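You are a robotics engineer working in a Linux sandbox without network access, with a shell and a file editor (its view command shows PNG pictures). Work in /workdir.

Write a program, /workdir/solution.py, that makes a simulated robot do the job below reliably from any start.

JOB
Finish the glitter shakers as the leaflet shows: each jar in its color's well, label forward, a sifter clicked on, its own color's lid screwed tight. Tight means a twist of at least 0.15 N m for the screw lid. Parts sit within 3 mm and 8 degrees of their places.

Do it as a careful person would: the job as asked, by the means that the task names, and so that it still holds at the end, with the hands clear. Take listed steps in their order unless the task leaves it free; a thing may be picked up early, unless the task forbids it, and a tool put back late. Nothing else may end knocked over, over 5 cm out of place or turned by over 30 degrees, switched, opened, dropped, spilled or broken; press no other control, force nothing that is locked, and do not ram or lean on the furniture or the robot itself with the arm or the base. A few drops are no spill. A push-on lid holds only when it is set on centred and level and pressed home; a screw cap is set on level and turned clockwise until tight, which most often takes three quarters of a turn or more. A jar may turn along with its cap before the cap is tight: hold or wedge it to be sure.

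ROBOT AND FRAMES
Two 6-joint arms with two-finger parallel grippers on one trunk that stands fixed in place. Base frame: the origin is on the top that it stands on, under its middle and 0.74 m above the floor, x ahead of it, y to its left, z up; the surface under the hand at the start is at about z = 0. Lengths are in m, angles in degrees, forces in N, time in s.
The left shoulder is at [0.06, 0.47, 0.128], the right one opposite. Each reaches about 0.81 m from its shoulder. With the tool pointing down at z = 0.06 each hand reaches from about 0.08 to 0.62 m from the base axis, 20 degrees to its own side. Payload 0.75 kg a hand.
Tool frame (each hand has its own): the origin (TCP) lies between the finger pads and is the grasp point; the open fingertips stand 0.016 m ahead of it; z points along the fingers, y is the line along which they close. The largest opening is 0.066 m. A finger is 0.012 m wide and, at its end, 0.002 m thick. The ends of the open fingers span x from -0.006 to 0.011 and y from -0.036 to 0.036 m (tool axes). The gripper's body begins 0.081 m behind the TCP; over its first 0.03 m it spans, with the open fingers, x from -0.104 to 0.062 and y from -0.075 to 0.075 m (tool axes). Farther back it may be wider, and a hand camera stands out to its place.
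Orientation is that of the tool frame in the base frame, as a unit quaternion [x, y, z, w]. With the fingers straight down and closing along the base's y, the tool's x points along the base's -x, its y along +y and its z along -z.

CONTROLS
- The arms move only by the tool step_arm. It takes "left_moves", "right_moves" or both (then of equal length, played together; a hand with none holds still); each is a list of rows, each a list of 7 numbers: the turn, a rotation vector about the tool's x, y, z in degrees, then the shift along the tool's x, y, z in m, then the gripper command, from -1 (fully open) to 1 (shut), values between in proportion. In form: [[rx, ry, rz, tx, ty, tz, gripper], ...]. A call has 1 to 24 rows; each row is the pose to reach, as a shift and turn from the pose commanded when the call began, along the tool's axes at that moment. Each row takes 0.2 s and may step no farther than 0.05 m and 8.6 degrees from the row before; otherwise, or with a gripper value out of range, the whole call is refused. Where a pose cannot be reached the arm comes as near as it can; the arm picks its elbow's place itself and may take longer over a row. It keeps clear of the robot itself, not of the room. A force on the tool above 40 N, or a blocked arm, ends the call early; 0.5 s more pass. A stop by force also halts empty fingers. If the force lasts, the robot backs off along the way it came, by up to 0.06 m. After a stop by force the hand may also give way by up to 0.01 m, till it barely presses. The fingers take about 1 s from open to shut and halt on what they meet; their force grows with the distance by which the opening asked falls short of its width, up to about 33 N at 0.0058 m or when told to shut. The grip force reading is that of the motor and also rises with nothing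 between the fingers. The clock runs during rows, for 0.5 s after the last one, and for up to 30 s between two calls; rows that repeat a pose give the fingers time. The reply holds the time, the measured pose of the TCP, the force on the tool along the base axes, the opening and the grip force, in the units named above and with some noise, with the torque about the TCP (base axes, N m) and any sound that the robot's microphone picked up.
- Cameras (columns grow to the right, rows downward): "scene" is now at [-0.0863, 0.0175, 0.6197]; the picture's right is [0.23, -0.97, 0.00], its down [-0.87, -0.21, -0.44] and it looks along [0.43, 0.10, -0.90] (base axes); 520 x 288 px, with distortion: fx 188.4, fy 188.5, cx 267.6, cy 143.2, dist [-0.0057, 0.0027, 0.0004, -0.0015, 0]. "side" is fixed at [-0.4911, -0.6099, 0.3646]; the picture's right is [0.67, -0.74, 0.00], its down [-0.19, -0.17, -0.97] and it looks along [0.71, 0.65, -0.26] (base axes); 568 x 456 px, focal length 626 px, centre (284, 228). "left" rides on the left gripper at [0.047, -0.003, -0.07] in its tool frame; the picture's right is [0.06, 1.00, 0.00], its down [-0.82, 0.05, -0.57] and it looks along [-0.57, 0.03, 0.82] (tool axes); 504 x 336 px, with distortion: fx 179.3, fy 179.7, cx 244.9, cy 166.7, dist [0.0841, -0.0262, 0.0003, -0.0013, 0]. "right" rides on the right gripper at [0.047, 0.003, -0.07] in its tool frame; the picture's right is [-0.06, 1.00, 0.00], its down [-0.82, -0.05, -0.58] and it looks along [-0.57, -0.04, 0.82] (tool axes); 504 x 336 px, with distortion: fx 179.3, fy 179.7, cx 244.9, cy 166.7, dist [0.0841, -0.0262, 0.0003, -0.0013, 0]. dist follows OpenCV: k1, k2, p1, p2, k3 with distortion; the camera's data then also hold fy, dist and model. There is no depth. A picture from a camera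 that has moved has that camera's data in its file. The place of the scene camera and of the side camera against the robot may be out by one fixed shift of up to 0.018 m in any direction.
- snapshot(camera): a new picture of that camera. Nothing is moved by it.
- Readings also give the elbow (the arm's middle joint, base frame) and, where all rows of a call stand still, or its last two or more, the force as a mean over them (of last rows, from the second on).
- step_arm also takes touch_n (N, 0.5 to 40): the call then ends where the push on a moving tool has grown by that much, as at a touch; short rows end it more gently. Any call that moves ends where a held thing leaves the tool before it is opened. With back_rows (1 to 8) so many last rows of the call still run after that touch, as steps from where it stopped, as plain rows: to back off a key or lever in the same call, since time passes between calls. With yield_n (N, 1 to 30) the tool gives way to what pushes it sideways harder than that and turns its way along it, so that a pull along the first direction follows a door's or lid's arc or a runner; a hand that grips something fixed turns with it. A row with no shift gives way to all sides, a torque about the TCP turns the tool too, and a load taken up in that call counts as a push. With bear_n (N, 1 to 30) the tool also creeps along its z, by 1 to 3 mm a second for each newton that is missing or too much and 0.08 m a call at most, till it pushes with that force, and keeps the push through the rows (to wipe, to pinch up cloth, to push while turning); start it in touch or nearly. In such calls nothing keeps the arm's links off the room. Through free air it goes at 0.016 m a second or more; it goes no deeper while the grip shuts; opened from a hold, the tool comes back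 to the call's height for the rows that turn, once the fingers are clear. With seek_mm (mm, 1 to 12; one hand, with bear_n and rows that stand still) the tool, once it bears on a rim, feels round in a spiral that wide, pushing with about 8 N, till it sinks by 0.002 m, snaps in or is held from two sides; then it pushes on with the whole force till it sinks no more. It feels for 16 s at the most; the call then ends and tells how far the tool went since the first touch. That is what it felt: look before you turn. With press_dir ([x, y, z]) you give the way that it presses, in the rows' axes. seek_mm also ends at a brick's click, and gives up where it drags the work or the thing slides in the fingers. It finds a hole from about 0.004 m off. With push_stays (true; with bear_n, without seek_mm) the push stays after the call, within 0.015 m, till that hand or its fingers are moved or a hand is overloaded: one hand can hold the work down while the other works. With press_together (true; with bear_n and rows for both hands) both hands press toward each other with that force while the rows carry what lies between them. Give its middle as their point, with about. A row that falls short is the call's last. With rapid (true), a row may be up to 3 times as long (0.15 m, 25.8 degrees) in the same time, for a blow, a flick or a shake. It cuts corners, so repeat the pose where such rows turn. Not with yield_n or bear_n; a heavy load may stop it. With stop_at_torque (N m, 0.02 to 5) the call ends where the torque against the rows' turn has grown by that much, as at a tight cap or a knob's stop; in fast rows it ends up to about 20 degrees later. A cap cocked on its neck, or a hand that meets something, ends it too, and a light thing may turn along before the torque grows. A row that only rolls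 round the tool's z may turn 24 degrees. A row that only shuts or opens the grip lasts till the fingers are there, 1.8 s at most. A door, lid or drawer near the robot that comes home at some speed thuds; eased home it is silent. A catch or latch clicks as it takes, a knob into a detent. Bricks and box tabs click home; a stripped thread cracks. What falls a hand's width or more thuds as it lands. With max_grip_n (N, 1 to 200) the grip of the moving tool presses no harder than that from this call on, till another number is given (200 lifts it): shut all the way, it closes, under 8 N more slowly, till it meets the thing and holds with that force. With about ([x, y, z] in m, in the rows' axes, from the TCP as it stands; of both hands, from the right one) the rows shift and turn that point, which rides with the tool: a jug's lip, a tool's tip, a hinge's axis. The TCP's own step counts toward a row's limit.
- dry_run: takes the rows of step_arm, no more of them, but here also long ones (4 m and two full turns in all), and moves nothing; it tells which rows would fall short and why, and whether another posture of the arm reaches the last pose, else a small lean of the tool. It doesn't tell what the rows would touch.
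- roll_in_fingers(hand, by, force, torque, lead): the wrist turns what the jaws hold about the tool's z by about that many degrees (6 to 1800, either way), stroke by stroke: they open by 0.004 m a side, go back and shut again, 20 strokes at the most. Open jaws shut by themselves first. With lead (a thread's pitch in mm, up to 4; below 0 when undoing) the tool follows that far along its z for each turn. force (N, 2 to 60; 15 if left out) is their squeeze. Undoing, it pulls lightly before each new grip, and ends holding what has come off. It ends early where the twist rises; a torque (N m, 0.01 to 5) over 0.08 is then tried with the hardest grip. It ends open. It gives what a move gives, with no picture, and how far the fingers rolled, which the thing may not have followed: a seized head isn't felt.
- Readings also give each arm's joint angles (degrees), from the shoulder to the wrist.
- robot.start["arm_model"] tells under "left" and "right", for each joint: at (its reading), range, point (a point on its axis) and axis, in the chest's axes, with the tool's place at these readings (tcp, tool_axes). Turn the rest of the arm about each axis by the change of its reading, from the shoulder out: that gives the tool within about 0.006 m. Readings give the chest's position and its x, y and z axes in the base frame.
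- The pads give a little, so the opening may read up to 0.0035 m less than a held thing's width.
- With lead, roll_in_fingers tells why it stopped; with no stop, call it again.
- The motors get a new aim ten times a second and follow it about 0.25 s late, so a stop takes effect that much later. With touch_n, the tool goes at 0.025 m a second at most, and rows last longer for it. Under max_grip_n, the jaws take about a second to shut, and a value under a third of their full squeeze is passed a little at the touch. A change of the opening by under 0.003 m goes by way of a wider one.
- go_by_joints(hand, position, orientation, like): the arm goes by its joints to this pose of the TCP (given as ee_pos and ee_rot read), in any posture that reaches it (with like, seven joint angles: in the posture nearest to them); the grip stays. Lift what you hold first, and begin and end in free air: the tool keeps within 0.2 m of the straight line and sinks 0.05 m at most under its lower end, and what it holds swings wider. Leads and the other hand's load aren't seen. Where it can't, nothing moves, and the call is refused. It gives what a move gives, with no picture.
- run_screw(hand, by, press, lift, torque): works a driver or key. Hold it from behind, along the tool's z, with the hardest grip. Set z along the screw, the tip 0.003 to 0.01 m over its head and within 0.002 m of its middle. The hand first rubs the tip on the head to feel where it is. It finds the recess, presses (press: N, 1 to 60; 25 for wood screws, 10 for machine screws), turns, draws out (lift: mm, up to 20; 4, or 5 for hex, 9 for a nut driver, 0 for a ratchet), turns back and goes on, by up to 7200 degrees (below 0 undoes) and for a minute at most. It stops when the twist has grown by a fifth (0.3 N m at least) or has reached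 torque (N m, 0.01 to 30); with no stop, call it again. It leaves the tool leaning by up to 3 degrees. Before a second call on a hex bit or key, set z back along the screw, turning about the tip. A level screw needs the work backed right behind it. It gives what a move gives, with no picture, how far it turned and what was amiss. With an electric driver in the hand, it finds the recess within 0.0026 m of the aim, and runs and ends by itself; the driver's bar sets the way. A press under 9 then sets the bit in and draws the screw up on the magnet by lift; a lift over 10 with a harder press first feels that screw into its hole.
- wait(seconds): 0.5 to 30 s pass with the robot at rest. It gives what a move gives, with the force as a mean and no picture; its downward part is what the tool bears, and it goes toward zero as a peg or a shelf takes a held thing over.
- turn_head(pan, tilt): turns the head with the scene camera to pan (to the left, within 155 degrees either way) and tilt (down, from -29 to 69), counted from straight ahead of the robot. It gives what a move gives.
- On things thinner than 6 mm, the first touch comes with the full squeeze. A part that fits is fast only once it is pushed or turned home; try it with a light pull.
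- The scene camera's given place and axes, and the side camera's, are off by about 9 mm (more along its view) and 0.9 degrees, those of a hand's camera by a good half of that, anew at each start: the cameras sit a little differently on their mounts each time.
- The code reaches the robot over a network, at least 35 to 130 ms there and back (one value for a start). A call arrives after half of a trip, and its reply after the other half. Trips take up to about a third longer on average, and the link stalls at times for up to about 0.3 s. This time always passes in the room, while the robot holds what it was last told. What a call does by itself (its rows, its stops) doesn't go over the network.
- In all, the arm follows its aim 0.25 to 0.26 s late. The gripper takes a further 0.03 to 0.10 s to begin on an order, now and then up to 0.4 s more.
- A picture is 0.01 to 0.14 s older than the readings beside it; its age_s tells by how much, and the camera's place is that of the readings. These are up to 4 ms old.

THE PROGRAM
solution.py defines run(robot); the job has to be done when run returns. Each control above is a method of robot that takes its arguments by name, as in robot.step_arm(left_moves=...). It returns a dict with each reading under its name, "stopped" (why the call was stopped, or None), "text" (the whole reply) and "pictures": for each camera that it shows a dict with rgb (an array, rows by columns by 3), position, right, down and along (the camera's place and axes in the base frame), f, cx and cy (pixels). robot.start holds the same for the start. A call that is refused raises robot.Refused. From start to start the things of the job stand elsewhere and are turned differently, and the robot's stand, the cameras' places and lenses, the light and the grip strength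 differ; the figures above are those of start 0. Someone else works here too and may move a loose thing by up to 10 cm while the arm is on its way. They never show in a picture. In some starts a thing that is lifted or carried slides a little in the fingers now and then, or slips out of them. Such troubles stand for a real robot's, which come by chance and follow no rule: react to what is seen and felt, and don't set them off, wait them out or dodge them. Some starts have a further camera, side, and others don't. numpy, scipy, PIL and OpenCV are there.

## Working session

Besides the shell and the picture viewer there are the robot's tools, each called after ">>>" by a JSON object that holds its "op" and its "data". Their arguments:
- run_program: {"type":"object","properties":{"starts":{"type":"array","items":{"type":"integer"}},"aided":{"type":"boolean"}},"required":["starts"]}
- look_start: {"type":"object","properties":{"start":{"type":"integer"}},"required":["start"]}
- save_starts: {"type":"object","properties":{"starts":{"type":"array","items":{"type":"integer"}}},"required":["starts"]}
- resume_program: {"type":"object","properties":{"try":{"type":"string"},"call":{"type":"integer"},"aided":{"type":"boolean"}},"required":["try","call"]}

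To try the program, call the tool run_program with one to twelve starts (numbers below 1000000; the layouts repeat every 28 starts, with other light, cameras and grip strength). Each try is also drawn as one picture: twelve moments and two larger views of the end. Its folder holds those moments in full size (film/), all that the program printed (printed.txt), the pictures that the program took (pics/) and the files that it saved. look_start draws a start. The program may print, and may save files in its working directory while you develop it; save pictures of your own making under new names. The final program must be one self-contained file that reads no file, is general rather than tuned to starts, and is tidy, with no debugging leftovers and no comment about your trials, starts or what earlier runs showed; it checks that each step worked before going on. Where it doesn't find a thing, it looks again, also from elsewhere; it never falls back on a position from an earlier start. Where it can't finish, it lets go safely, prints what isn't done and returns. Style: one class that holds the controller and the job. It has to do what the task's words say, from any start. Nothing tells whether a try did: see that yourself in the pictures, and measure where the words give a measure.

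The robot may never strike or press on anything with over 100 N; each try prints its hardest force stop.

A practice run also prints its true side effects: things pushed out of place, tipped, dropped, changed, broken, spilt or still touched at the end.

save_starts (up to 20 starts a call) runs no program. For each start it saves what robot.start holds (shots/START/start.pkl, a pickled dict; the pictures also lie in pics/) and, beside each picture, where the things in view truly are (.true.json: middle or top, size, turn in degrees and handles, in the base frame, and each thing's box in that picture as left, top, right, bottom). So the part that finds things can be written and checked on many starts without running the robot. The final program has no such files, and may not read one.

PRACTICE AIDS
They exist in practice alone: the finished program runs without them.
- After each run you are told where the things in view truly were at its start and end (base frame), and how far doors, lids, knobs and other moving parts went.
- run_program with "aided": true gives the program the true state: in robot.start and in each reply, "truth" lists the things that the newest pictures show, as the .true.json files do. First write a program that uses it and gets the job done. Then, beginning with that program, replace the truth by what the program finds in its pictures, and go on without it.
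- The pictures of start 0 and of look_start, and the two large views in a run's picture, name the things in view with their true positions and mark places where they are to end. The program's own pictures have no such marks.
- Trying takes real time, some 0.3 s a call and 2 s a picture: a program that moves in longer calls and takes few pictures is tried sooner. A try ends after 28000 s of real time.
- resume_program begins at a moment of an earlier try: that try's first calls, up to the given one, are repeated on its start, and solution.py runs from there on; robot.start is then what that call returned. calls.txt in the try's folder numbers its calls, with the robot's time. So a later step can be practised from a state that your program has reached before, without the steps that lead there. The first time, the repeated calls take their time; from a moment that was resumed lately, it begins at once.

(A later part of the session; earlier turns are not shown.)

```bash
cd /workdir && cat parts/p4*.py
```

```text
# ---------------------------------------------------------------------------------------------


class Trouble(Exception):
    """A step didn't work out; spot tells where a new look may help."""

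    def __init__(self, reason, spot=None):
        super().__init__(reason)
        self.spot = spot


class Refusal(Trouble):
    """The robot turned a call down, and nothing moved."""


class ShakerJob:
    """The controller of the two arms and the job that they do."""

    def __init__(self, robot):
        self.robot = robot
        self.state = robot.start
        self.sounds = ""
        self.errors = np.zeros(40)
        self.marks, self.sightings, self.things, self.heaps, self.misses = [], [], [], [], []
        self.caddy = None
        self.working = None
        self.errand = None
        self.tries = Counter()
        self.searches = 0
        self.leeway = 0.0
        self.arms = {}
        for hand in HANDS:
            place, axes = self.read_pose(hand)
            camera = make_view(hand, robot.start["pictures"][hand])
            self.arms[hand] = Record(
                mount=(axes.T @ (camera.place - place), axes.T @ camera.axes), aim=None, way=np.zeros(6),
                trim=np.zeros((2, 6)), grip=-1.0, load=None, hold=None, pressed=False, balked=False,
                out=False, fingers_known=False)

    # -- What the robot reads, and what that means in truth ------------------------------------

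    def call(self, control, **arguments):
        try:
            reply = getattr(self.robot, control)(**arguments)
        except self.robot.Refused as refusal:
            raise Refusal(f"{control} was refused: {refusal}") from refusal
        if "left_ee_pos" in reply:
            self.state = reply
            self.sounds += "".join(row for row in reply["text"].splitlines() if row.startswith("heard"))
        return reply

    def read_pose(self, hand):
        return np.array(self.state[hand + "_ee_pos"]), Rotation.from_quat(self.state[hand + "_ee_rot"]).as_matrix()

    def read_joints(self, hand):
        place, axes = self.read_pose(hand)
        return inverse(place - SHOULDER[hand], axes)

    def gap(self, hand):
        return self.state[hand + "_finger_gap"]

    def upward_force(self, hand):
        return self.state[hand + "_wrist_force"][2]

    def true_arm(self, hand, joints):
        """As forward, but in the base frame and with the arm's errors allowed for."""
        errors = self.errors[ERRORS_OF[hand]]
        place, axes, points, lines = forward(joints + joint_errors(joints, errors))
        base = SHOULDER[hand] + errors[8:11]
        return place + base, axes, points + base, lines

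    def pose(self, hand):
        return self.true_arm(hand, self.read_joints(hand))[:2]

    def load_pose(self, hand):
        (place, axes), hold = self.pose(hand), self.arms[hand].hold
        return place + axes @ hold[0], axes @ hold[1]

    def joints_for(self, hand, place, axes):
        """What the joints read when the tool truly has that pose."""
        errors = self.errors[ERRORS_OF[hand]]
        joints = inverse(place - SHOULDER[hand] - errors[8:11], axes)
        return joints - joint_errors(joints, errors)

    def camera_on(self, hand, place, axes):
        errors, mount = self.errors[ERRORS_OF[hand]], self.arms[hand].mount
        return place + apply(axes, mount[0] + errors[11:14]), axes @ rotation(errors[14:17]) @ mount[1]

    def camera_of(self, name, reading):
        """A camera's true pose, and how it shifts and turns with each of its errors."""
        if name == "scene":
            errors = self.errors[ERRORS_OF[name]]
            place, axes = reading
            return place + axes @ errors[:3], axes @ rotation(errors[3:]), np.kron(np.eye(2), axes)
        tool_place, tool, points, lines = self.true_arm(name, reading)
        place, axes = self.camera_on(name, tool_place, tool)
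        joints = np.vstack([np.cross(lines, place - points).T, lines.T])
        return place, axes, np.c_[joints, joints[:, 1:3] * levers(reading), np.eye(6)[:, :3], np.kron(np.eye(2), tool)]

    # -- The model of the table ----------------------------------------------------------------

    def add_thing(self, kind, place, yaw, tip=UPRIGHT, half=None):
        thing = Record(kind=kind, colour=None, half=half, seat=None, home=False, label=np.zeros(4), inspected=False,
                       spoilt=[], missed=0, turned=0.0, caught=False)
        self.things.append(thing)
        self.set_place(thing, place, yaw, tip)
        return thing

    def set_place(self, thing, place, yaw, tip=UPRIGHT, doubt=0.02):
        """A thing rests somewhere anew: earlier sightings of it go on serving the calibration only."""
        thing.place, thing.yaw, thing.tip = np.array(place, float), yaw, tip
        thing.mark = len(self.marks)
        level, spin = (0.001, 2.5 * DEG) if thing.kind in KINDS else (0.0002, 0.15 * DEG)
        self.marks.append(Record(guess=np.r_[place, yaw], value=np.r_[place, yaw], tip=tip, spin=spin,
                                 doubt=np.array([doubt, doubt, level, 10 * doubt])))

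    def loosen(self, thing, doubt):
        """A thing may have shifted on its level by about that much."""
        self.set_place(thing, [*thing.place[:2], self.marks[thing.mark].guess[2]], thing.yaw, thing.tip, doubt)

    def forget(self, part):
        self.things = [thing for thing in self.things if thing is not part]

    def of_kind(self, *kinds):
        return [thing for thing in self.things if thing.kind in kinds]

    def resting_things(self, but=()):
        left_out = [*but, *(arm.load for arm in self.arms.values())]
        return [thing for thing in self.things if not any(thing is other for other in left_out)]

    def loose_parts(self):
        return [thing for thing in self.resting_things() if thing.kind in KINDS and thing.seat is None]

    def obstacles(self, but=()):
        return [body for thing in self.resting_things(but) for body in solids_of(thing)] + self.heaps + robot_solids()

    def floor_under(self, part):
        """The point under a part's middle on which it rests: of the table, a tray, the caddy's top or a well."""
        spot = middle_of(part) * [1, 1, 0]
        under = [thing.kind for thing in self.of_kind("tray", "caddy") if distance_to([footprint(thing)], spot) < 0]
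        if "caddy" in under:
            return spot + UP * (WELL_FLOOR if part.place[2] < 0.018 else CADDY[2])
        return spot + UP * (TRAY_FLOOR if under else 0)

    def seated(self, kind, index):
        return next((thing for thing in self.of_kind(kind) if thing.seat == index), None)

    def seat_of(self, kind, index):
        """Where a part's foot is when it is home in or over that well."""
        return self.caddy.place + axes_of(self.caddy) @ well_offset(index) + UP * (WELL_FLOOR + SEAT_HEIGHT[kind])

    # -- Sightings and calibration -------------------------------------------------------------

    def picture(self, name):
        if name in HANDS:
            self.come_to_rest(name)
        view = make_view(name, self.call("snapshot", camera=name)["pictures"][name])
        view.reading = view.place, view.axes
        if name in HANDS:
            view.reading, view.gap = self.read_joints(name), self.gap(name)
        view.screens = []
        for hand, arm in self.arms.items():
            view.screens += self.arm_solids(hand, self.read_joints(hand)) if hand != name else []
            view.screens += part_solids(arm.load.kind, *self.load_pose(hand), 0.001) if arm.load else []
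        self.aim_views([view])
        return view

    def aim_views(self, views):
        """Give views their cameras' poses as they are now known."""
        for view in views:
            view.place, view.axes, _ = self.camera_of(view.name, view.reading)
            if view.name in HANDS:
                view.tool = self.true_arm(view.name, view.reading)[:2]
                mask_fingers(view, view.tool, view.gap, 3 if self.arms[view.name].fingers_known else 14)

    def arm_solids(self, hand, joints):
        place, axes, points, _ = self.true_arm(hand, joints)
        return [rod(points[1], points[2], 0.045), rod(points[2], points[4], 0.04),
                solid(place + axes @ [-0.02, 0, -0.16], axes, [0.085, 0.075, 0.08]),
                solid(place + axes @ [0, 0, -0.032], axes, [0.022, 0.068, 0.05])]

    def screens(self, view, but=()):
        """What may hide a thing in that view."""
        return self.obstacles([*but, *self.of_kind("tray")]) + view.screens

    def visible_outline(self, view, thing, but=()):
        """The part of a thing's outline that this view should show, and what share of it that is."""
        axes = axes_of(thing)
        edges = outline(thing, (view.place - thing.place) @ axes)
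        points, pixels, _ = drawn(view, edges, thing.place, axes)
        seen = in_picture(view, pixels)
        if seen.any():
            seen &= ~hidden(view.place, points + UP * 0.0005, self.screens(view, [thing, *but]))
        return edges[seen], seen.mean()

    def fit(self, view, thing, reach):
        """A thing's outline fitted within reach of where it is expected, if enough of it is in view."""
        edges, share = self.visible_outline(view, thing)
        if share < (0.4 if thing.kind in KINDS else 0.12) or len(edges) < 14:
            return None
        axes = axes_of(thing)
        tilt = (0.2 if thing.kind in KINDS else 1) * DEG
        return fit_outline(view, edges, best_place(view, edges, thing.place, axes, reach), axes,
                           [0.005, 0.005, 0.0015, tilt, tilt, 6 * DEG])

    def sight(self, view, thing, reach=0.004):
        fit = self.fit(view, thing, reach)
        if fit and fit.share > 0.6:
            self.keep_sighting(view, thing.mark, fit)

    def sight_all(self, views, things, reach=0.004):
        for view in views:
            for thing in things:
                if view.name == "scene" or sharpness(view, thing.place + UP * 0.02):
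                    self.sight(view, thing, reach)
        self.adjust()
        self.aim_views(views)

    def keep_sighting(self, view, mark, fit):
        """Store a fit in its camera's frame, as rows of a least squares problem."""
        values, vectors = np.linalg.eigh(fit.weights + 1e-6 * np.eye(6))
        root = np.sqrt(np.maximum(values, 1e-6))
        rows, aims = (vectors * root).T, vectors.T @ fit.pull / root
        spin = 0.15 * DEG if mark is None else self.marks[mark].spin
        slack = np.r_[[0.0002 + 0.002 * norm(fit.place - view.place)] * 3, 0.15 * DEG, 0.15 * DEG, spin]
        soften = np.linalg.inv(np.linalg.cholesky(np.eye(6) + (rows * slack**2) @ rows.T))
        self.sightings.append(Record(
            name=view.name, reading=view.reading, mark=mark, place=(fit.place - view.place) @ view.axes,
            axes=view.axes.T @ fit.axes, rows=soften @ rows @ np.kron(np.eye(2), view.axes), aims=soften @ aims))

    def adjust(self, rounds=2):
        """Find the robot's errors and the things' places that agree best with all sightings."""
        doubt = np.concatenate([ARM_DOUBT, ARM_DOUBT, SCENE_DOUBT] + [mark.doubt for mark in self.marks])
        for _ in range(rounds):
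            off = np.concatenate([self.errors] + [mark.value - mark.guess for mark in self.marks])
            matrix, pull = np.diag(1 / doubt**2), -off / doubt**2
            cameras = {}
            for seen in self.sightings:
                if id(seen.reading) not in cameras:
                    cameras[id(seen.reading)] = self.camera_of(seen.name, seen.reading)
                columns, slopes, miss = self.sighting_terms(seen, *cameras[id(seen.reading)])
                weight = 1 / (1 + miss @ miss / 25)
                matrix[np.ix_(columns, columns)] += weight * slopes.T @ slopes
                pull[columns] -= weight * slopes.T @ miss
            step = np.linalg.solve(matrix, pull)
            self.errors += step[:40]
            for mark, change in zip(self.marks, step[40:].reshape(-1, 4)):
                mark.value += change
        for thing in self.things:
            value = self.marks[thing.mark].value
            thing.place, thing.yaw = value[:3].copy(), value[3]

    def sighting_terms(self, seen, eye, camera, effects):
        """The unknowns that a sighting bears on, its slopes against them and its present misfit."""
        columns = np.arange(40)[ERRORS_OF[seen.name]]
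        if seen.mark is None:
            place, axes = self.true_arm(seen.name, seen.reading)[:2]
            columns, effects, own = columns[11:], effects[:, 11:], np.zeros((6, 0))
        else:
            mark = self.marks[seen.mark]
            place, axes = mark.value[:3], upright(mark.value[3], mark.tip)
            columns, own = np.r_[columns, 40 + 4 * seen.mark + np.arange(4)], np.eye(6)[:, [0, 1, 2, 5]]
        slopes = np.c_[-np.vstack([effects[:3] + np.cross(effects[3:].T, place - eye).T, effects[3:]]), own]
        twist = cv2.Rodrigues(camera.T @ axes @ seen.axes.T)[0][:, 0]
        miss = seen.rows @ np.r_[(place - eye) @ camera - seen.place, twist] - seen.aims
        return columns, seen.rows @ np.kron(np.eye(2), camera.T) @ slopes, miss

    def sight_fingers(self, hand, views):
        """Tie a hand's camera to its fingertips: they stay dark while the background changes."""
        view = Record(**vars(views[-1]))
        view.smooth = np.max([other.smooth for other in views], axis=0)
        view.smooth = np.minimum(view.smooth, np.percentile(view.smooth[:100], 10))
        view.clear = np.ones_like(view.clear)
        edges = finger_outline(view.gap)
        fit = fit_outline(view, edges, *view.tool, [0.005] * 3 + [0.7 * DEG] * 3, (16, 12, 8, 5, 3, 2, 1.5, 1.5))
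        if fit.share > 0.8:
            self.keep_sighting(view, None, fit)
            self.arms[hand].fingers_known = True

    # -- Driving the arms ----------------------------------------------------------------------

    def lag(self, hand, joints, way):
        """How far a joint's aim has to lead it when it last moved that way: sag and friction."""
        shoulder, elbow = levers(joints)
        sag = np.array([0, -0.05 - 1.25 * shoulder, -0.45 * elbow, 0, 0, 0])
        friction = np.array([0.16, 0.28 + 0.65 * shoulder, 0.36, 0.12, 0.15, 0.15])
        back, forth = self.arms[hand].trim
        return (sag + friction * way) * DEG + back * (1 - way) / 2 + forth * (1 + way) / 2

    def lead(self, hand, joints, aim, wanted):
        """Where the joints will be and what to aim them at, on the way to the wanted angles."""
        arm = self.arms[hand]
        turns_back = (wanted - joints) * arm.way < 0
        moves = np.abs(wanted - joints) > np.where(turns_back, [0.05, 0.12, 0.08, 0.12, 0.12, 0.4], 0.04) * DEG
        arm.way = np.where(moves, np.sign(wanted - joints), arm.way)
        return np.where(moves, wanted, joints), np.where(moves, wanted + self.lag(hand, wanted, arm.way), aim)

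    def command(self, hand, aim, control, /, **arguments):
        """A call that leaves an arm with that aim, unless it is stopped; the load has to stay in hand."""
        arm = self.arms[hand]
        reply = self.call(control, **arguments)
        arm.aim = None if "out of reach" in reply["text"] else aim
        for halted in self.arms.values() if reply["stopped"] else ():
            halted.aim = None
        if arm.load and self.gap(hand) < GRIPPED[arm.load.kind] / 2:
            raise Trouble(f"the {arm.load.kind} slipped out of the fingers")
        if reply["stopped"] and "stop_at_torque" not in arguments:
            raise Trouble(f"the {hand} arm was stopped: {reply['stopped']}")
        return reply

    def come_to_rest(self, hand):
        """An arm creeps on after a move, which would blur what its readings and pictures tell."""
        for _ in range(6):
            before = self.read_pose(hand)[0]
            self.command(hand, self.arms[hand].aim, "wait", seconds=0.5)
            if norm(self.read_pose(hand)[0] - before) < 0.0004:
                break

    def send(self, hand, aim):
        """Give the joints a new aim nearby: directly, which is exact, or else by rows."""
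        place, axes = forward(aim)[:2]
        try:
            self.command(hand, aim, "go_by_joints", hand=hand, position=(place + SHOULDER[hand]).tolist(),
                         orientation=Rotation.from_matrix(axes).as_quat().tolist(), like=self.state[hand + "_joint angles"])
        except Refusal:
            self.step_through(hand, [aim])

    def step_through(self, hand, goals):
        """Take the joints' aim through these goals, by rows no longer than they may be."""
        arm = self.arms[hand]
        aims = [self.read_joints(hand) if arm.aim is None else arm.aim]
        for goal in goals:
            (here, frame), (there, turned) = forward(aims[-1])[:2], forward(goal)[:2]
            parts = int(max(norm(there - here) / 0.047, norm(rotation_vector(frame.T @ turned)) / (8.1 * DEG))) + 1
            aims += list(np.linspace(aims[-1], goal, parts + 1)[1:])
        for first in range(0, len(aims) - 1, 24):
            if first and arm.aim is None:
                raise Trouble(f"the {hand} arm fell short on its way")
            batch = np.array(aims[first:first + 25])
            places, frames = forward(batch)[:2]
            rows = np.c_[rotation_vector(frames[0].T @ frames) / DEG, (places - places[0]) @ frames[0], np.full(len(batch), arm.grip)]
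            self.command(hand, batch[-1], "step_arm", **{hand + "_moves": rows[1:].tolist()})

    def relax(self, hand):
        """Aim an arm at where it is, so that it neither presses nor creeps."""
        joints = self.read_joints(hand)
        self.arms[hand].way = np.zeros(6)
        self.send(hand, joints + self.lag(hand, joints, 0))

    def reach(self, hand, place, axes, free=True):
        """A short, exact move. In free air, the joints' lag is learnt from it."""
        arm = self.arms[hand]
        if arm.aim is None:
            self.relax(hand)
        start = self.read_joints(hand)
        wanted, aim = self.lead(hand, start, arm.aim, self.joints_for(hand, place, axes))
        self.send(hand, aim)
        if free:
            self.come_to_rest(hand)
        miss = wanted - self.read_joints(hand)
        if free and np.abs(miss).max() < 1.2 * DEG:
            arm.trim += 0.7 * miss * (wanted != start) * (arm.way == np.array([[-1], [1]]))
            arm.trim = np.clip(arm.trim, -0.6 * DEG, 0.6 * DEG)

    def settle(self, hand, place, axes, point=np.zeros(3), within=0.0006):
        """Nudge the tool until a point that rides with it is that close to its goal; height counts for less."""
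        for _ in range(5):
            here, frame = self.pose(hand)
            if norm((place + axes @ point - here - frame @ point) * [1, 1, 0.4]) < within:
                break
            self.reach(hand, place, axes)

    def drive(self, hand, places, axes):
        """Take the tool through these poses, about one a row."""
        arm = self.arms[hand]
        if arm.aim is None:
            self.relax(hand)
        joints, aims = self.read_joints(hand), [arm.aim]
        for wanted in self.joints_for(hand, places, axes):
            joints, aim = self.lead(hand, joints, aims[-1], wanted)
            aims.append(aim)
        self.step_through(hand, aims[1:])

    def route(self, hand, start, goal, step):
        """Poses from one to another: round the shoulder, or joint by joint where that would pass a joint's end."""
        places, axes = swing(start, goal, SHOULDER[hand], step)
        if self.within_reach(hand, places, axes).all() or not self.within_reach(hand, *goal):
            return places, axes
        first, last = self.joints_for(hand, *start), self.joints_for(hand, *goal)
        count = max(len(places), int(np.abs(last - first).max() / (7 * DEG)))
        return self.true_arm(hand, np.linspace(first, last, count + 1)[1:])[:2]

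    def glide(self, hand, place, axes, step=0.035):
        self.drive(hand, *self.route(hand, self.pose(hand), (place, axes), step))

    def rise(self, hand, height):
        """Lift the hand straight up, as far as it reaches."""
        place, axes = self.pose(hand)
        self.glide(hand, *self.raised(hand, place, axes, place[2] + height), 0.015)

    def set_gap(self, hand, gap):
        arm = self.arms[hand]
        arm.grip = float(np.clip(1 - 2 * gap / OPEN, -1, 1))
        self.command(hand, arm.aim, "step_arm", **{hand + "_moves": [[0.0] * 6 + [arm.grip]]})
```

```bash
cd /workdir && cat parts/p5*.py parts/p9*.py; sed -n '1,49p;109,140p' parts/p7*.py
```

```text
    # -- Finding the things --------------------------------------------------------------------

    def survey(self):
        """Look the table over, calibrate the robot on the furniture, and find the parts."""
        for hand in HANDS:
            self.glide(hand, *station(hand, *PARKED, 0.25))
        views = [self.find_furniture()]
        for hand in HANDS:
            sweep = self.sweep(hand, 0.22)
            self.calibrate(hand, sweep)
            views += sweep
        self.aim_views(views)
        self.face_caddy(views)
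        self.set_place(self.of_kind("leaflet")[0], *find_leaflet(views[0]))
        self.sight_all(views, self.things, 0.008)
        self.heaps = [find_wall(views[0], self.screens(views[0]))]
        self.heaps += find_heaps(views[0], self.screens(views[0]) + [footprint(tray) for tray in self.of_kind("tray")])
        self.find_parts(views, TABLE, fallen=False)

    def overview(self, pan=0, tilt=62):
        self.use(None)
        self.call("turn_head", pan=pan, tilt=tilt)
        return self.picture("scene")

    def sweep(self, hand, height, aside=0):
        poses = [station(hand, inward + aside, *rest, height) for inward, *rest in SWEEP]
        return [self.view_from(hand, pose) for pose in poses if self.clearance(hand, *pose, OPEN) > 0.01]

    def view_from(self, hand, pose):
        self.travel(hand, *pose)
        return self.picture(hand)

    def find_furniture(self):
        """Find the caddy, the trays and the leaflet with the head's camera; gives the view that shows them."""
        for pan, tilt in ((0, 62), (15, 55), (-15, 55), (0, 48)):
            view, self.things = self.overview(pan, tilt), []
            for kind, half in (("caddy", CADDY[:2]), ("tray", TRAYS[0]), ("tray", TRAYS[1])):
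                place, yaw, merit = find_level(view, Record(kind=kind, half=half), np.arange(-180, 0, 3) * DEG,
                                               TABLE.mean(0), (TABLE[1] - TABLE[0]) / 2, map(footprint, self.things))
                if merit > 0.4:
                    self.add_thing(kind, place, yaw, half=half)
            if len(self.things) == 3:
                break
        if not self.of_kind("caddy"):
            raise Trouble("the caddy is nowhere to be seen")
        self.caddy = self.of_kind("caddy")[0]
        self.sight_all([view], self.things)
        self.add_thing("leaflet", *find_leaflet(view))
        return view

    def best_views(self, views, things):
        pairs = [(view, thing) for view in views for thing in things]
        return sorted(pairs, key=lambda pair: -self.visible_outline(*pair)[1] * sharpness(pair[0], pair[1].place))

    def fit_afar(self, view, thing, reach, turns):
        """As fit, for the caddy or a tray that may lie far from where it is expected."""
        found = Record(**vars(thing))
        found.place, found.yaw, _ = find_level(view, thing, thing.yaw + turns * DEG, thing.place[:2], reach)
        edges, share = self.visible_outline(view, found, [thing, *self.of_kind(*KINDS)])
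        if share < 0.3:
            return None
        fit = fit_outline(view, edges, found.place, axes_of(found), [0.01] * 3 + [3 * DEG] * 3, (8, 6, 4, 3, 2, 1.5, 1.5))
        return fit if fit.share > 0.7 else None

    def calibrate(self, hand, views):
        """Find an arm's errors from how the furniture and its own fingers lie in its views."""
        found = 0
        for view, thing in self.best_views(views, self.of_kind("caddy", "tray"))[:10]:
            self.aim_views([view])
            fit = self.fit_afar(view, thing, 0.03 if found else 0.07, np.arange(-12, 13, 2))
            if fit:
                self.keep_sighting(view, thing.mark, fit)
                self.adjust(4)
                found += 1
        self.aim_views(views)
        self.sight_fingers(hand, views)
        self.adjust()

    def side_tint(self, view, thing, axes, middle, half_width, half_height):
        """How much a view counts for a patch that faces along -y of these axes, and the patch's tint."""
        x, z = np.meshgrid(np.linspace(-half_width, half_width, 11), np.linspace(-half_height, half_height, 7))
        points = thing.place + (middle + np.stack([x, 0 * x, z], -1).reshape(-1, 3)) @ axes.T
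        ray, pixels = points.mean(0) - view.place, project(view, points)
        facing = ray @ axes[:, 1] / norm(ray)
        seen = in_picture(view, pixels) & (facing > 0.17)
        if seen.mean() > 0.7:
            seen &= ~hidden(view.place, points, self.screens(view, [thing]))
        if seen.mean() < 0.7:
            return 0, np.zeros(2)
        size = norm(ray) / view.focal[0] / np.sqrt(facing)
        return np.clip((0.0042 - size) / 0.0015, 0, 1), np.median(tint(sample(view.smooth, pixels[seen])), 0)

    def face_caddy(self, views):
        """Turn the caddy's frame so that its -y side is the one with stickers, which are bluer than wood."""
        evidence = 0
        for view in views:
            for sign, axes in ((1, axes_of(self.caddy)), (-1, turn(2, self.caddy.yaw + np.pi))):
                for index in (1, 2, 3):
                    middle = well_offset(index) + [0, -CADDY[1], CADDY[2] / 2]
                    weight, colour = self.side_tint(view, self.caddy, axes, middle, 0.012, 0.006)
                    evidence += sign * weight * (0.25 - (colour - view.cast) @ [1, -1])
        if evidence < -0.3:
            self.set_place(self.caddy, self.caddy.place, self.caddy.yaw + np.pi)

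    def print_contrast(self, view, jar, axes):
        """How much darker than the gaps between them the lines of a label are on a jar's -y side."""
        x, z = np.broadcast_arrays(np.linspace(-0.009, 0.009, 19), np.add.outer(PRINT_HEIGHTS, np.arange(-5, 6) / 2000)[..., None])
        points = jar.place + np.stack([x, 0 * x - JAR_HALF, z], -1) @ axes.T
        level = np.log(sample(view.smooth, project(view, points)).mean((2, 3)) + 12)
        darker = (level[:-2:2] + level[2::2]) / 2 - level[1::2]
        return np.minimum(darker[0], darker[1] + darker[2]).max()

    def read_label(self, view, jar):
        """Add what a view says on which side of a jar bears the label. On white, only print proves it."""
        way = np.array(LABEL_TINT[jar.colour])
        for side in range(4):
            axes = turn(2, jar.yaw + side * np.pi / 2)
            upper, label = self.side_tint(view, jar, axes, [0, -JAR_HALF, 0.05], 0.011, 0.007)
            lower, plain = self.side_tint(view, jar, axes, [0, -JAR_HALF, 0.0175], 0.011, 0.0065)
            evidence = np.clip((label - plain) @ way / (way @ way) - 0.45, -0.45, 0.45)
            if jar.colour == "white":
                evidence = min(evidence, 20 * max(self.print_contrast(view, jar, axes) - 0.015, 0))
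            jar.label[side] += min(upper, lower) * evidence

    def label_turn(self, jar):
        """How far round from a jar's -y side its label is, or None while that is in doubt."""
        second, best = np.sort(jar.label)[-2:]
        return jar.label.argmax() * np.pi / 2 if best - second > 0.35 and best > -0.2 else None

    def examine(self, views, part, but=()):
        """Move a part to where it fits the views best nearby, and note how well it fits and is seen."""
        weights = [sharpness(view, middle_of(part)) for view in views]
        views = [(view, weight) for view, weight in zip(views, weights) if weight > 0.3 * np.sort(weights)[-4:].mean()]
        coarse = np.arange(-10, 11, 10) if part.tip == ON_SIDE else np.arange(-45, 45, 9) if part.kind == "jar" else [0]
        for step, turns in ((0.002, coarse), (0.0007, [-4, 0, 4] if len(coarse) > 1 else [0])):
            shifts, fits = step * level_grid([-2, -2], [3, 3], 1).reshape(-1, 3), []
            for yaw in part.yaw + np.array(turns) * DEG:
                trial = resting(part.kind, part.tip, self.floor_under(part), yaw)
                total, weights = np.zeros(len(shifts)), 0
                for view, weight in views:
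                    edges, share = self.visible_outline(view, trial, but)
                    if share > 0.35:
                        total += weight * share * agreement(view, edges, trial.place + shifts, axes_of(trial), 0)
                        weights += weight * share
                fits.append((total.max() / (weights + 0.15), weights, trial.place + shifts[total.argmax()], yaw))
            merit, part.seen, part.place, part.yaw = max(fits, key=lambda fit: fit[0])
        doubts = sum(kind == part.kind and tip == part.tip and norm(place - part.place) < 0.015 for kind, tip, place in self.misses)
        part.merit = merit / LEAST_MERIT[part.kind][part.tip % 2] * 0.8**doubts
        return part

    def colour_costs(self, views, part):
        """How far a part's tint is from that of each colour."""
        middle = part.place + UP * HEIGHT[part.kind] if part.tip == UPRIGHT else middle_of(part)
        points = middle + level_grid([-0.009] * 2, [0.01] * 2, 0.003).reshape(-1, 3)
        total, weights = np.zeros(2), 1e-6
        for view in views:
            pixels = project(view, points)
            if in_picture(view, pixels).all() and not hidden(view.place, points, self.screens(view, [part])).any():
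                colours = sample(view.smooth, pixels)
                weight = sharpness(view, middle) * (0.1 if np.median(colours.max(1)) > 250 else 1)
                total, weights = total + weight * (np.median(tint(colours), 0) - view.cast), weights + weight
        return norm(total / weights - [TINT[colour] for colour in COLOURS]) ** 2

    def room_for(self, part):
        solids = self.obstacles(self.of_kind("tray"))
        return distance_to(solids, middle_of(part)) > (0.003 if part.tip == ON_SIDE else 0.012)

    def candidates(self, views, region, fallen):
        """The missing parts as they may be in a region: upright on the table or, if fallen, lying or on the caddy too."""
        grids, screens = [level_grid(*region, 0.002)], self.obstacles(self.of_kind("tray"))
        if fallen:
            half = np.abs(axes_of(self.caddy)[:2, :2]) @ CADDY[:2] + 0.05
            grids.append(level_grid(self.caddy.place[:2] - half, self.caddy.place[:2] + half, 0.002) + UP * CADDY[2])
        for kind in KINDS:
            missing = 4 - len(self.of_kind(kind))
            for grid, tip in product(grids, (UPRIGHT, ON_SIDE) if fallen else (UPRIGHT,)) if missing else ():
                for spot, yaw in likely_places(views, grid, kind, tip, screens, 2 * missing + 3):
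                    yield resting(kind, tip, spot, yaw)
        if fallen and len(self.of_kind("jar")) < 4:
            yield from (resting("jar", UPRIGHT, self.seat_of("jar", index), self.caddy.yaw) for index in range(4))

    def find_parts(self, views, region, fallen):
        """Add the missing parts that these views show in a region of the table."""
        trials = [self.examine(views, trial) for trial in self.candidates(views, region, fallen) if self.room_for(trial)]
        found = []
        for trial in sorted(trials, key=lambda trial: -trial.merit):
            if trial.merit > 1 and len(self.of_kind(trial.kind)) < 4 and self.room_for(trial):
                found.append(self.add_thing(trial.kind, trial.place, trial.yaw, trial.tip))
        self.sight_all(views, found)
        for kind in ("jar", "lid"):
            parts = [part for part in found if part.kind == kind]
            free = [k for k, colour in enumerate(COLOURS) if all(part.colour != colour for part in self.of_kind(kind))]
            costs = np.array([self.colour_costs(views, part)[free] for part in parts]).reshape(len(parts), len(free))
            for row, column in zip(*linear_sum_assignment(costs)):
                parts[row].colour = COLOURS[free[column]]
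        for jar in self.of_kind("jar"):
            if jar.tip == UPRIGHT and any(jar is part for part in found):
                for view in views:
                    self.read_label(view, jar)

    # -- The job -------------------------------------------------------------------------------

    def is_home(self, kind, index):
        return any(part.seat == index and part.home for part in self.of_kind(kind))

    def is_due(self, kind, index):
        return not self.is_home(kind, index) and all(self.is_home(earlier, index) for earlier in KINDS[:KINDS.index(kind)])

    def open_tasks(self):
        """The first kind of part that is still to be put home somewhere, and at which wells."""
        for kind in KINDS:
            wells = [index for index in range(4) if self.is_due(kind, index) and self.tries[kind, index] < 30]
            if wells:
                return kind, wells
        return None

    def fetch(self, kind, wells):
        """Get a part for one of these wells into a hand; the least troublesome goes first."""
        for lid in filter(None, (self.seated(kind, index) for index in wells)):
            return self.return_to(lid)
        choices = [(part, index) for index in wells for part in self.loose_parts()
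                   if part.kind == kind and part.colour in (None, COLOURS[index])]
        if not choices:
            self.tries.update({(kind, index): 10 for index in wells})
            self.misses = []
            return self.search() if len(self.of_kind(kind)) < 4 else None
        bother = [len(part.spoilt) + 3 * part.caught + self.tries[kind, index] // 6 for part, index in choices]
        choices = [choice for choice, amount in zip(choices, bother) if amount == min(bother)]
        for part, _ in choices:
            if kind == "jar" and part.tip == UPRIGHT and self.label_turn(part) is None and not part.inspected:
                return self.look_for_label(part)
        grip, part, self.errand = self.choose_grip(choices)
        self.tries[kind, self.errand] += 1 if grip and not part.caught else 3
        if grip:
            return self.take(part, grip)
        drag = self.drag_for(part) if self.leeway else None
        self.leeway = 0.005
        if drag:
            self.drag(part, *drag)
        raise Trouble(f"no hand could get at the {kind}", part.place)

    def choose_grip(self, choices):
        """A grip, its part and its well: straight home if that can be and hasn't failed too often, else by a stopover."""
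        part, index = choices[0]
        part.caught = part.caught and bool(self.rim_under(part))
        if part.caught:
            return self.propped_grip(part), part, index
        direct = [(self.direct_grip(*choice), *choice) for choice in choices if self.is_ready(choice[0]) and not choice[0].caught]
        best = max((choice for choice in direct if choice[0]), default=(None, part, index),
                   key=lambda choice: choice[0].merit + 0.01 * (choice[0].hand == self.working))
        if best[0] and len(best[1].spoilt) < 3:
            return best
        others = ((self.stopover_grip(*choice), *choice) for choice in choices if not choice[0].caught)
        return next((choice for choice in others if choice[0]), best)

    def is_ready(self, part):
        return part.tip == UPRIGHT and (part.kind != "jar" or self.label_turn(part) is not None)

    def deliver(self, hand, index):
        """Put the carried part home if the hand can; else, or after a vain attempt, set it down for a better grip."""
        arm, part = self.arms[hand], self.arms[hand].load
        self.tries[part.kind, index] += 1
        yaw, merit = self.fitting(hand, part, arm.hold, index, self.home_yaws(part))
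        level = arm.hold[1][2, 2] < -np.cos(8 * DEG)
        if (merit < 0 or arm.pressed or not (level and self.is_ready(part) and self.is_due(part.kind, index))
                or self.tries[part.kind, index] % 7 == 0):
            self.put_down(hand, index)
        elif part.kind == "jar":
            self.insert(hand, index, yaw)
        elif part.kind == "sifter":
            self.click_on(hand, index, yaw)
        else:
            self.set_on(hand, index, yaw)
            self.screw(hand, part)

    def put_down(self, hand, index):
        arm = self.arms[hand]
        stood = self.stopover(hand, arm.load, arm.hold, index)
        if not stood:
            raise Trouble(f"there is no room to set the {arm.load.kind} down", self.caddy.place)
        self.stand(hand, stood)

    def recover(self, trouble):
        """Get the working hand clear of what it was at, and see how things stand now."""
        hand = self.working
        if hand is None:
            return
        arm, spot = self.arms[hand], self.pose(hand)[0] if trouble.spot is None else trouble.spot
        self.call("wait", seconds=1)
        known = len(self.things)
        if arm.load and self.gap(hand) < GRIPPED[arm.load.kind] / 2:
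            self.forget(arm.load)
            arm.load = None
        if not arm.load:
            self.relax(hand)
            self.set_gap(hand, max(self.gap(hand), 0.052))
        self.rise(hand, np.clip(0.13 - self.pose(hand)[0][2], 0.02, 0.06))
        if not arm.load:
            self.set_gap(hand, OPEN)
        if self.arms[OTHER[hand]].out:
            self.relax(OTHER[hand])
            self.rise(OTHER[hand], 0.06)
            self.set_gap(OTHER[hand], OPEN)
        self.look_round(spot)
        if len(self.things) < known and not arm.load:
            self.search()

    def work(self):
        self.survey()
        trouble = None
        for _ in range(160):
            try:
                if trouble:
                    trouble, last = None, trouble
                    self.recover(last)
                if self.working and self.arms[self.working].load:
                    self.deliver(self.working, self.errand)
                elif self.open_tasks():
                    self.fetch(*self.open_tasks())
                else:
                    break
            except Trouble as new:
                print(f"Trying again, as {new}.")
                trouble = new

    def finish(self):
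        """Leave the hands empty and clear of the work, and tell what isn't done."""
        try:
            if self.working and self.arms[self.working].load:
                self.put_down(self.working, self.errand)
            self.use(None)
        except Trouble as trouble:
            print(f"A hand isn't clear, as {trouble}.")
        undone = [f"the {COLOURS[index]} jar's {kind}" if kind != "jar" else f"the {COLOURS[index]} jar"
                  for kind in KINDS for index in range(4) if not self.is_home(kind, index)]
        print("Not in place: " + ", ".join(undone) + "." if undone else "All four shakers are finished.")


def run(robot):
    job = ShakerJob(robot)
    try:
        job.work()
    except Trouble as trouble:
        print(f"Giving up, as {trouble}.")
    job.finish()

    # -- Looking closely, and looking again ----------------------------------------------------

    def locate(self, view, thing, reach):
        """Fix anew where a thing is, from a close view; False if that doesn't show it within reach."""
        fit = self.fit(view, thing, reach)
        if not fit or fit.merit < (0.5 if thing.kind == "jar" or thing.tip == ON_SIDE else 0.58):
            return False
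        doubt = 0.0015 + norm((fit.place - thing.place)[:2])
        self.keep_sighting(view, thing.mark, fit)
        self.adjust()
        self.loosen(thing, doubt)
        self.keep_sighting(view, thing.mark, fit)
        self.adjust()
        self.aim_views([view])
        return True

    def miss(self, thing):
        """A thing isn't where it should be. A part that keeps missing from its seat is searched for elsewhere."""
        thing.missed += 1
        self.misses.append((thing.kind, thing.tip, thing.place))
        if thing.seat is not None and thing.missed > 2:
            self.forget(thing)
        raise Trouble(f"the {thing.kind} isn't where it was", thing.place)

    def is_wrong_way_up(self, view, part):
        """Whether a close view belies which end of a sifter or lid is up: the open one shows the inner edge of its wall."""
        if part.kind == "jar" or part.tip == ON_SIDE:
            return False
        top = middle_of(part) + UP * HEIGHT[part.kind] / 2
        hollow = agreement(view, ring(RADIUS[part.kind] - 0.0026, 0), top, np.eye(3), 0)
        return hollow > 0.38 if part.tip == UPRIGHT else hollow < 0.2

    def see_load(self, view):
        """Measure how the carried part lies in the fingers, along which it may have slid."""
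        arm, (place, axes) = self.arms[view.name], view.tool
        local = Record(**{**vars(view), "place": (view.place - place) @ axes, "axes": axes.T @ view.axes})
        kind, (foot, frame) = arm.load.kind, arm.hold
        edges = silhouette(kind, (local.place - foot) @ frame)
        depths = np.arange(-4, min(1000 * HEIGHT[kind], 28))
        slides = np.array(list(product(np.arange(-4, 5), np.arange(-2, 3) * 0.7, depths))) / 1000
        foot = foot + slides[np.argmax(agreement(local, edges, foot + slides, frame, 1.0) - norm(slides * [25, 25, 5]))]
        edges = silhouette(kind, (local.place - foot) @ frame)
        edges = edges[in_picture(local, drawn(local, edges, foot, frame)[1])]
        if len(edges) > 14:
            fit = fit_outline(local, edges, foot, frame, [0.0015, 0.0005, 0.003, 1e-4, 1e-4, 1e-4])
            if fit.share > 0.45:
                arm.hold = fit.place, frame

    def take_stock(self, views, region):
        """Check the model against new views: what has moved is found again, what has gone is forgotten."""
        if not views:
            return
        for thing in self.of_kind("caddy", "tray"):
            self.check_furniture([view for view, _ in self.best_views(views, [thing])[:2]], thing)
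        for part in self.loose_parts():
            trial = self.examine(views, Record(**vars(part)), [part])
            if trial.seen > 0.5 and trial.merit < 0.9:
                self.forget(part)
            elif trial.merit > 1:
                self.set_place(part, trial.place, part.yaw + wrap(trial.yaw - part.yaw, np.pi / 2), part.tip, 0.005)
        self.sight_all(views, self.loose_parts())
        self.find_parts(views, region, fallen=True)

    def check_furniture(self, views, thing):
        """Find the caddy or a tray again; what sits in the caddy goes with it."""
        views = [view for view in views if self.visible_outline(view, thing)[1] > 0.15]
        if not any(self.locate(view, thing, 0.01) for view in views):
            for fit in filter(None, (self.fit_afar(view, thing, 0.12, np.arange(-40, 41, 2)) for view in views)):
                self.set_place(thing, fit.place * [1, 1, 0], bearing(fit.axes[:, 0]), doubt=0.005)
        if thing is self.caddy:
            for part in [part for kind in KINDS for part in self.of_kind(kind) if part.seat is not None]:
                self.set_place(part, self.seat_of(part.kind, part.seat), self.home_yaws(part)[0], doubt=0.002)
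```

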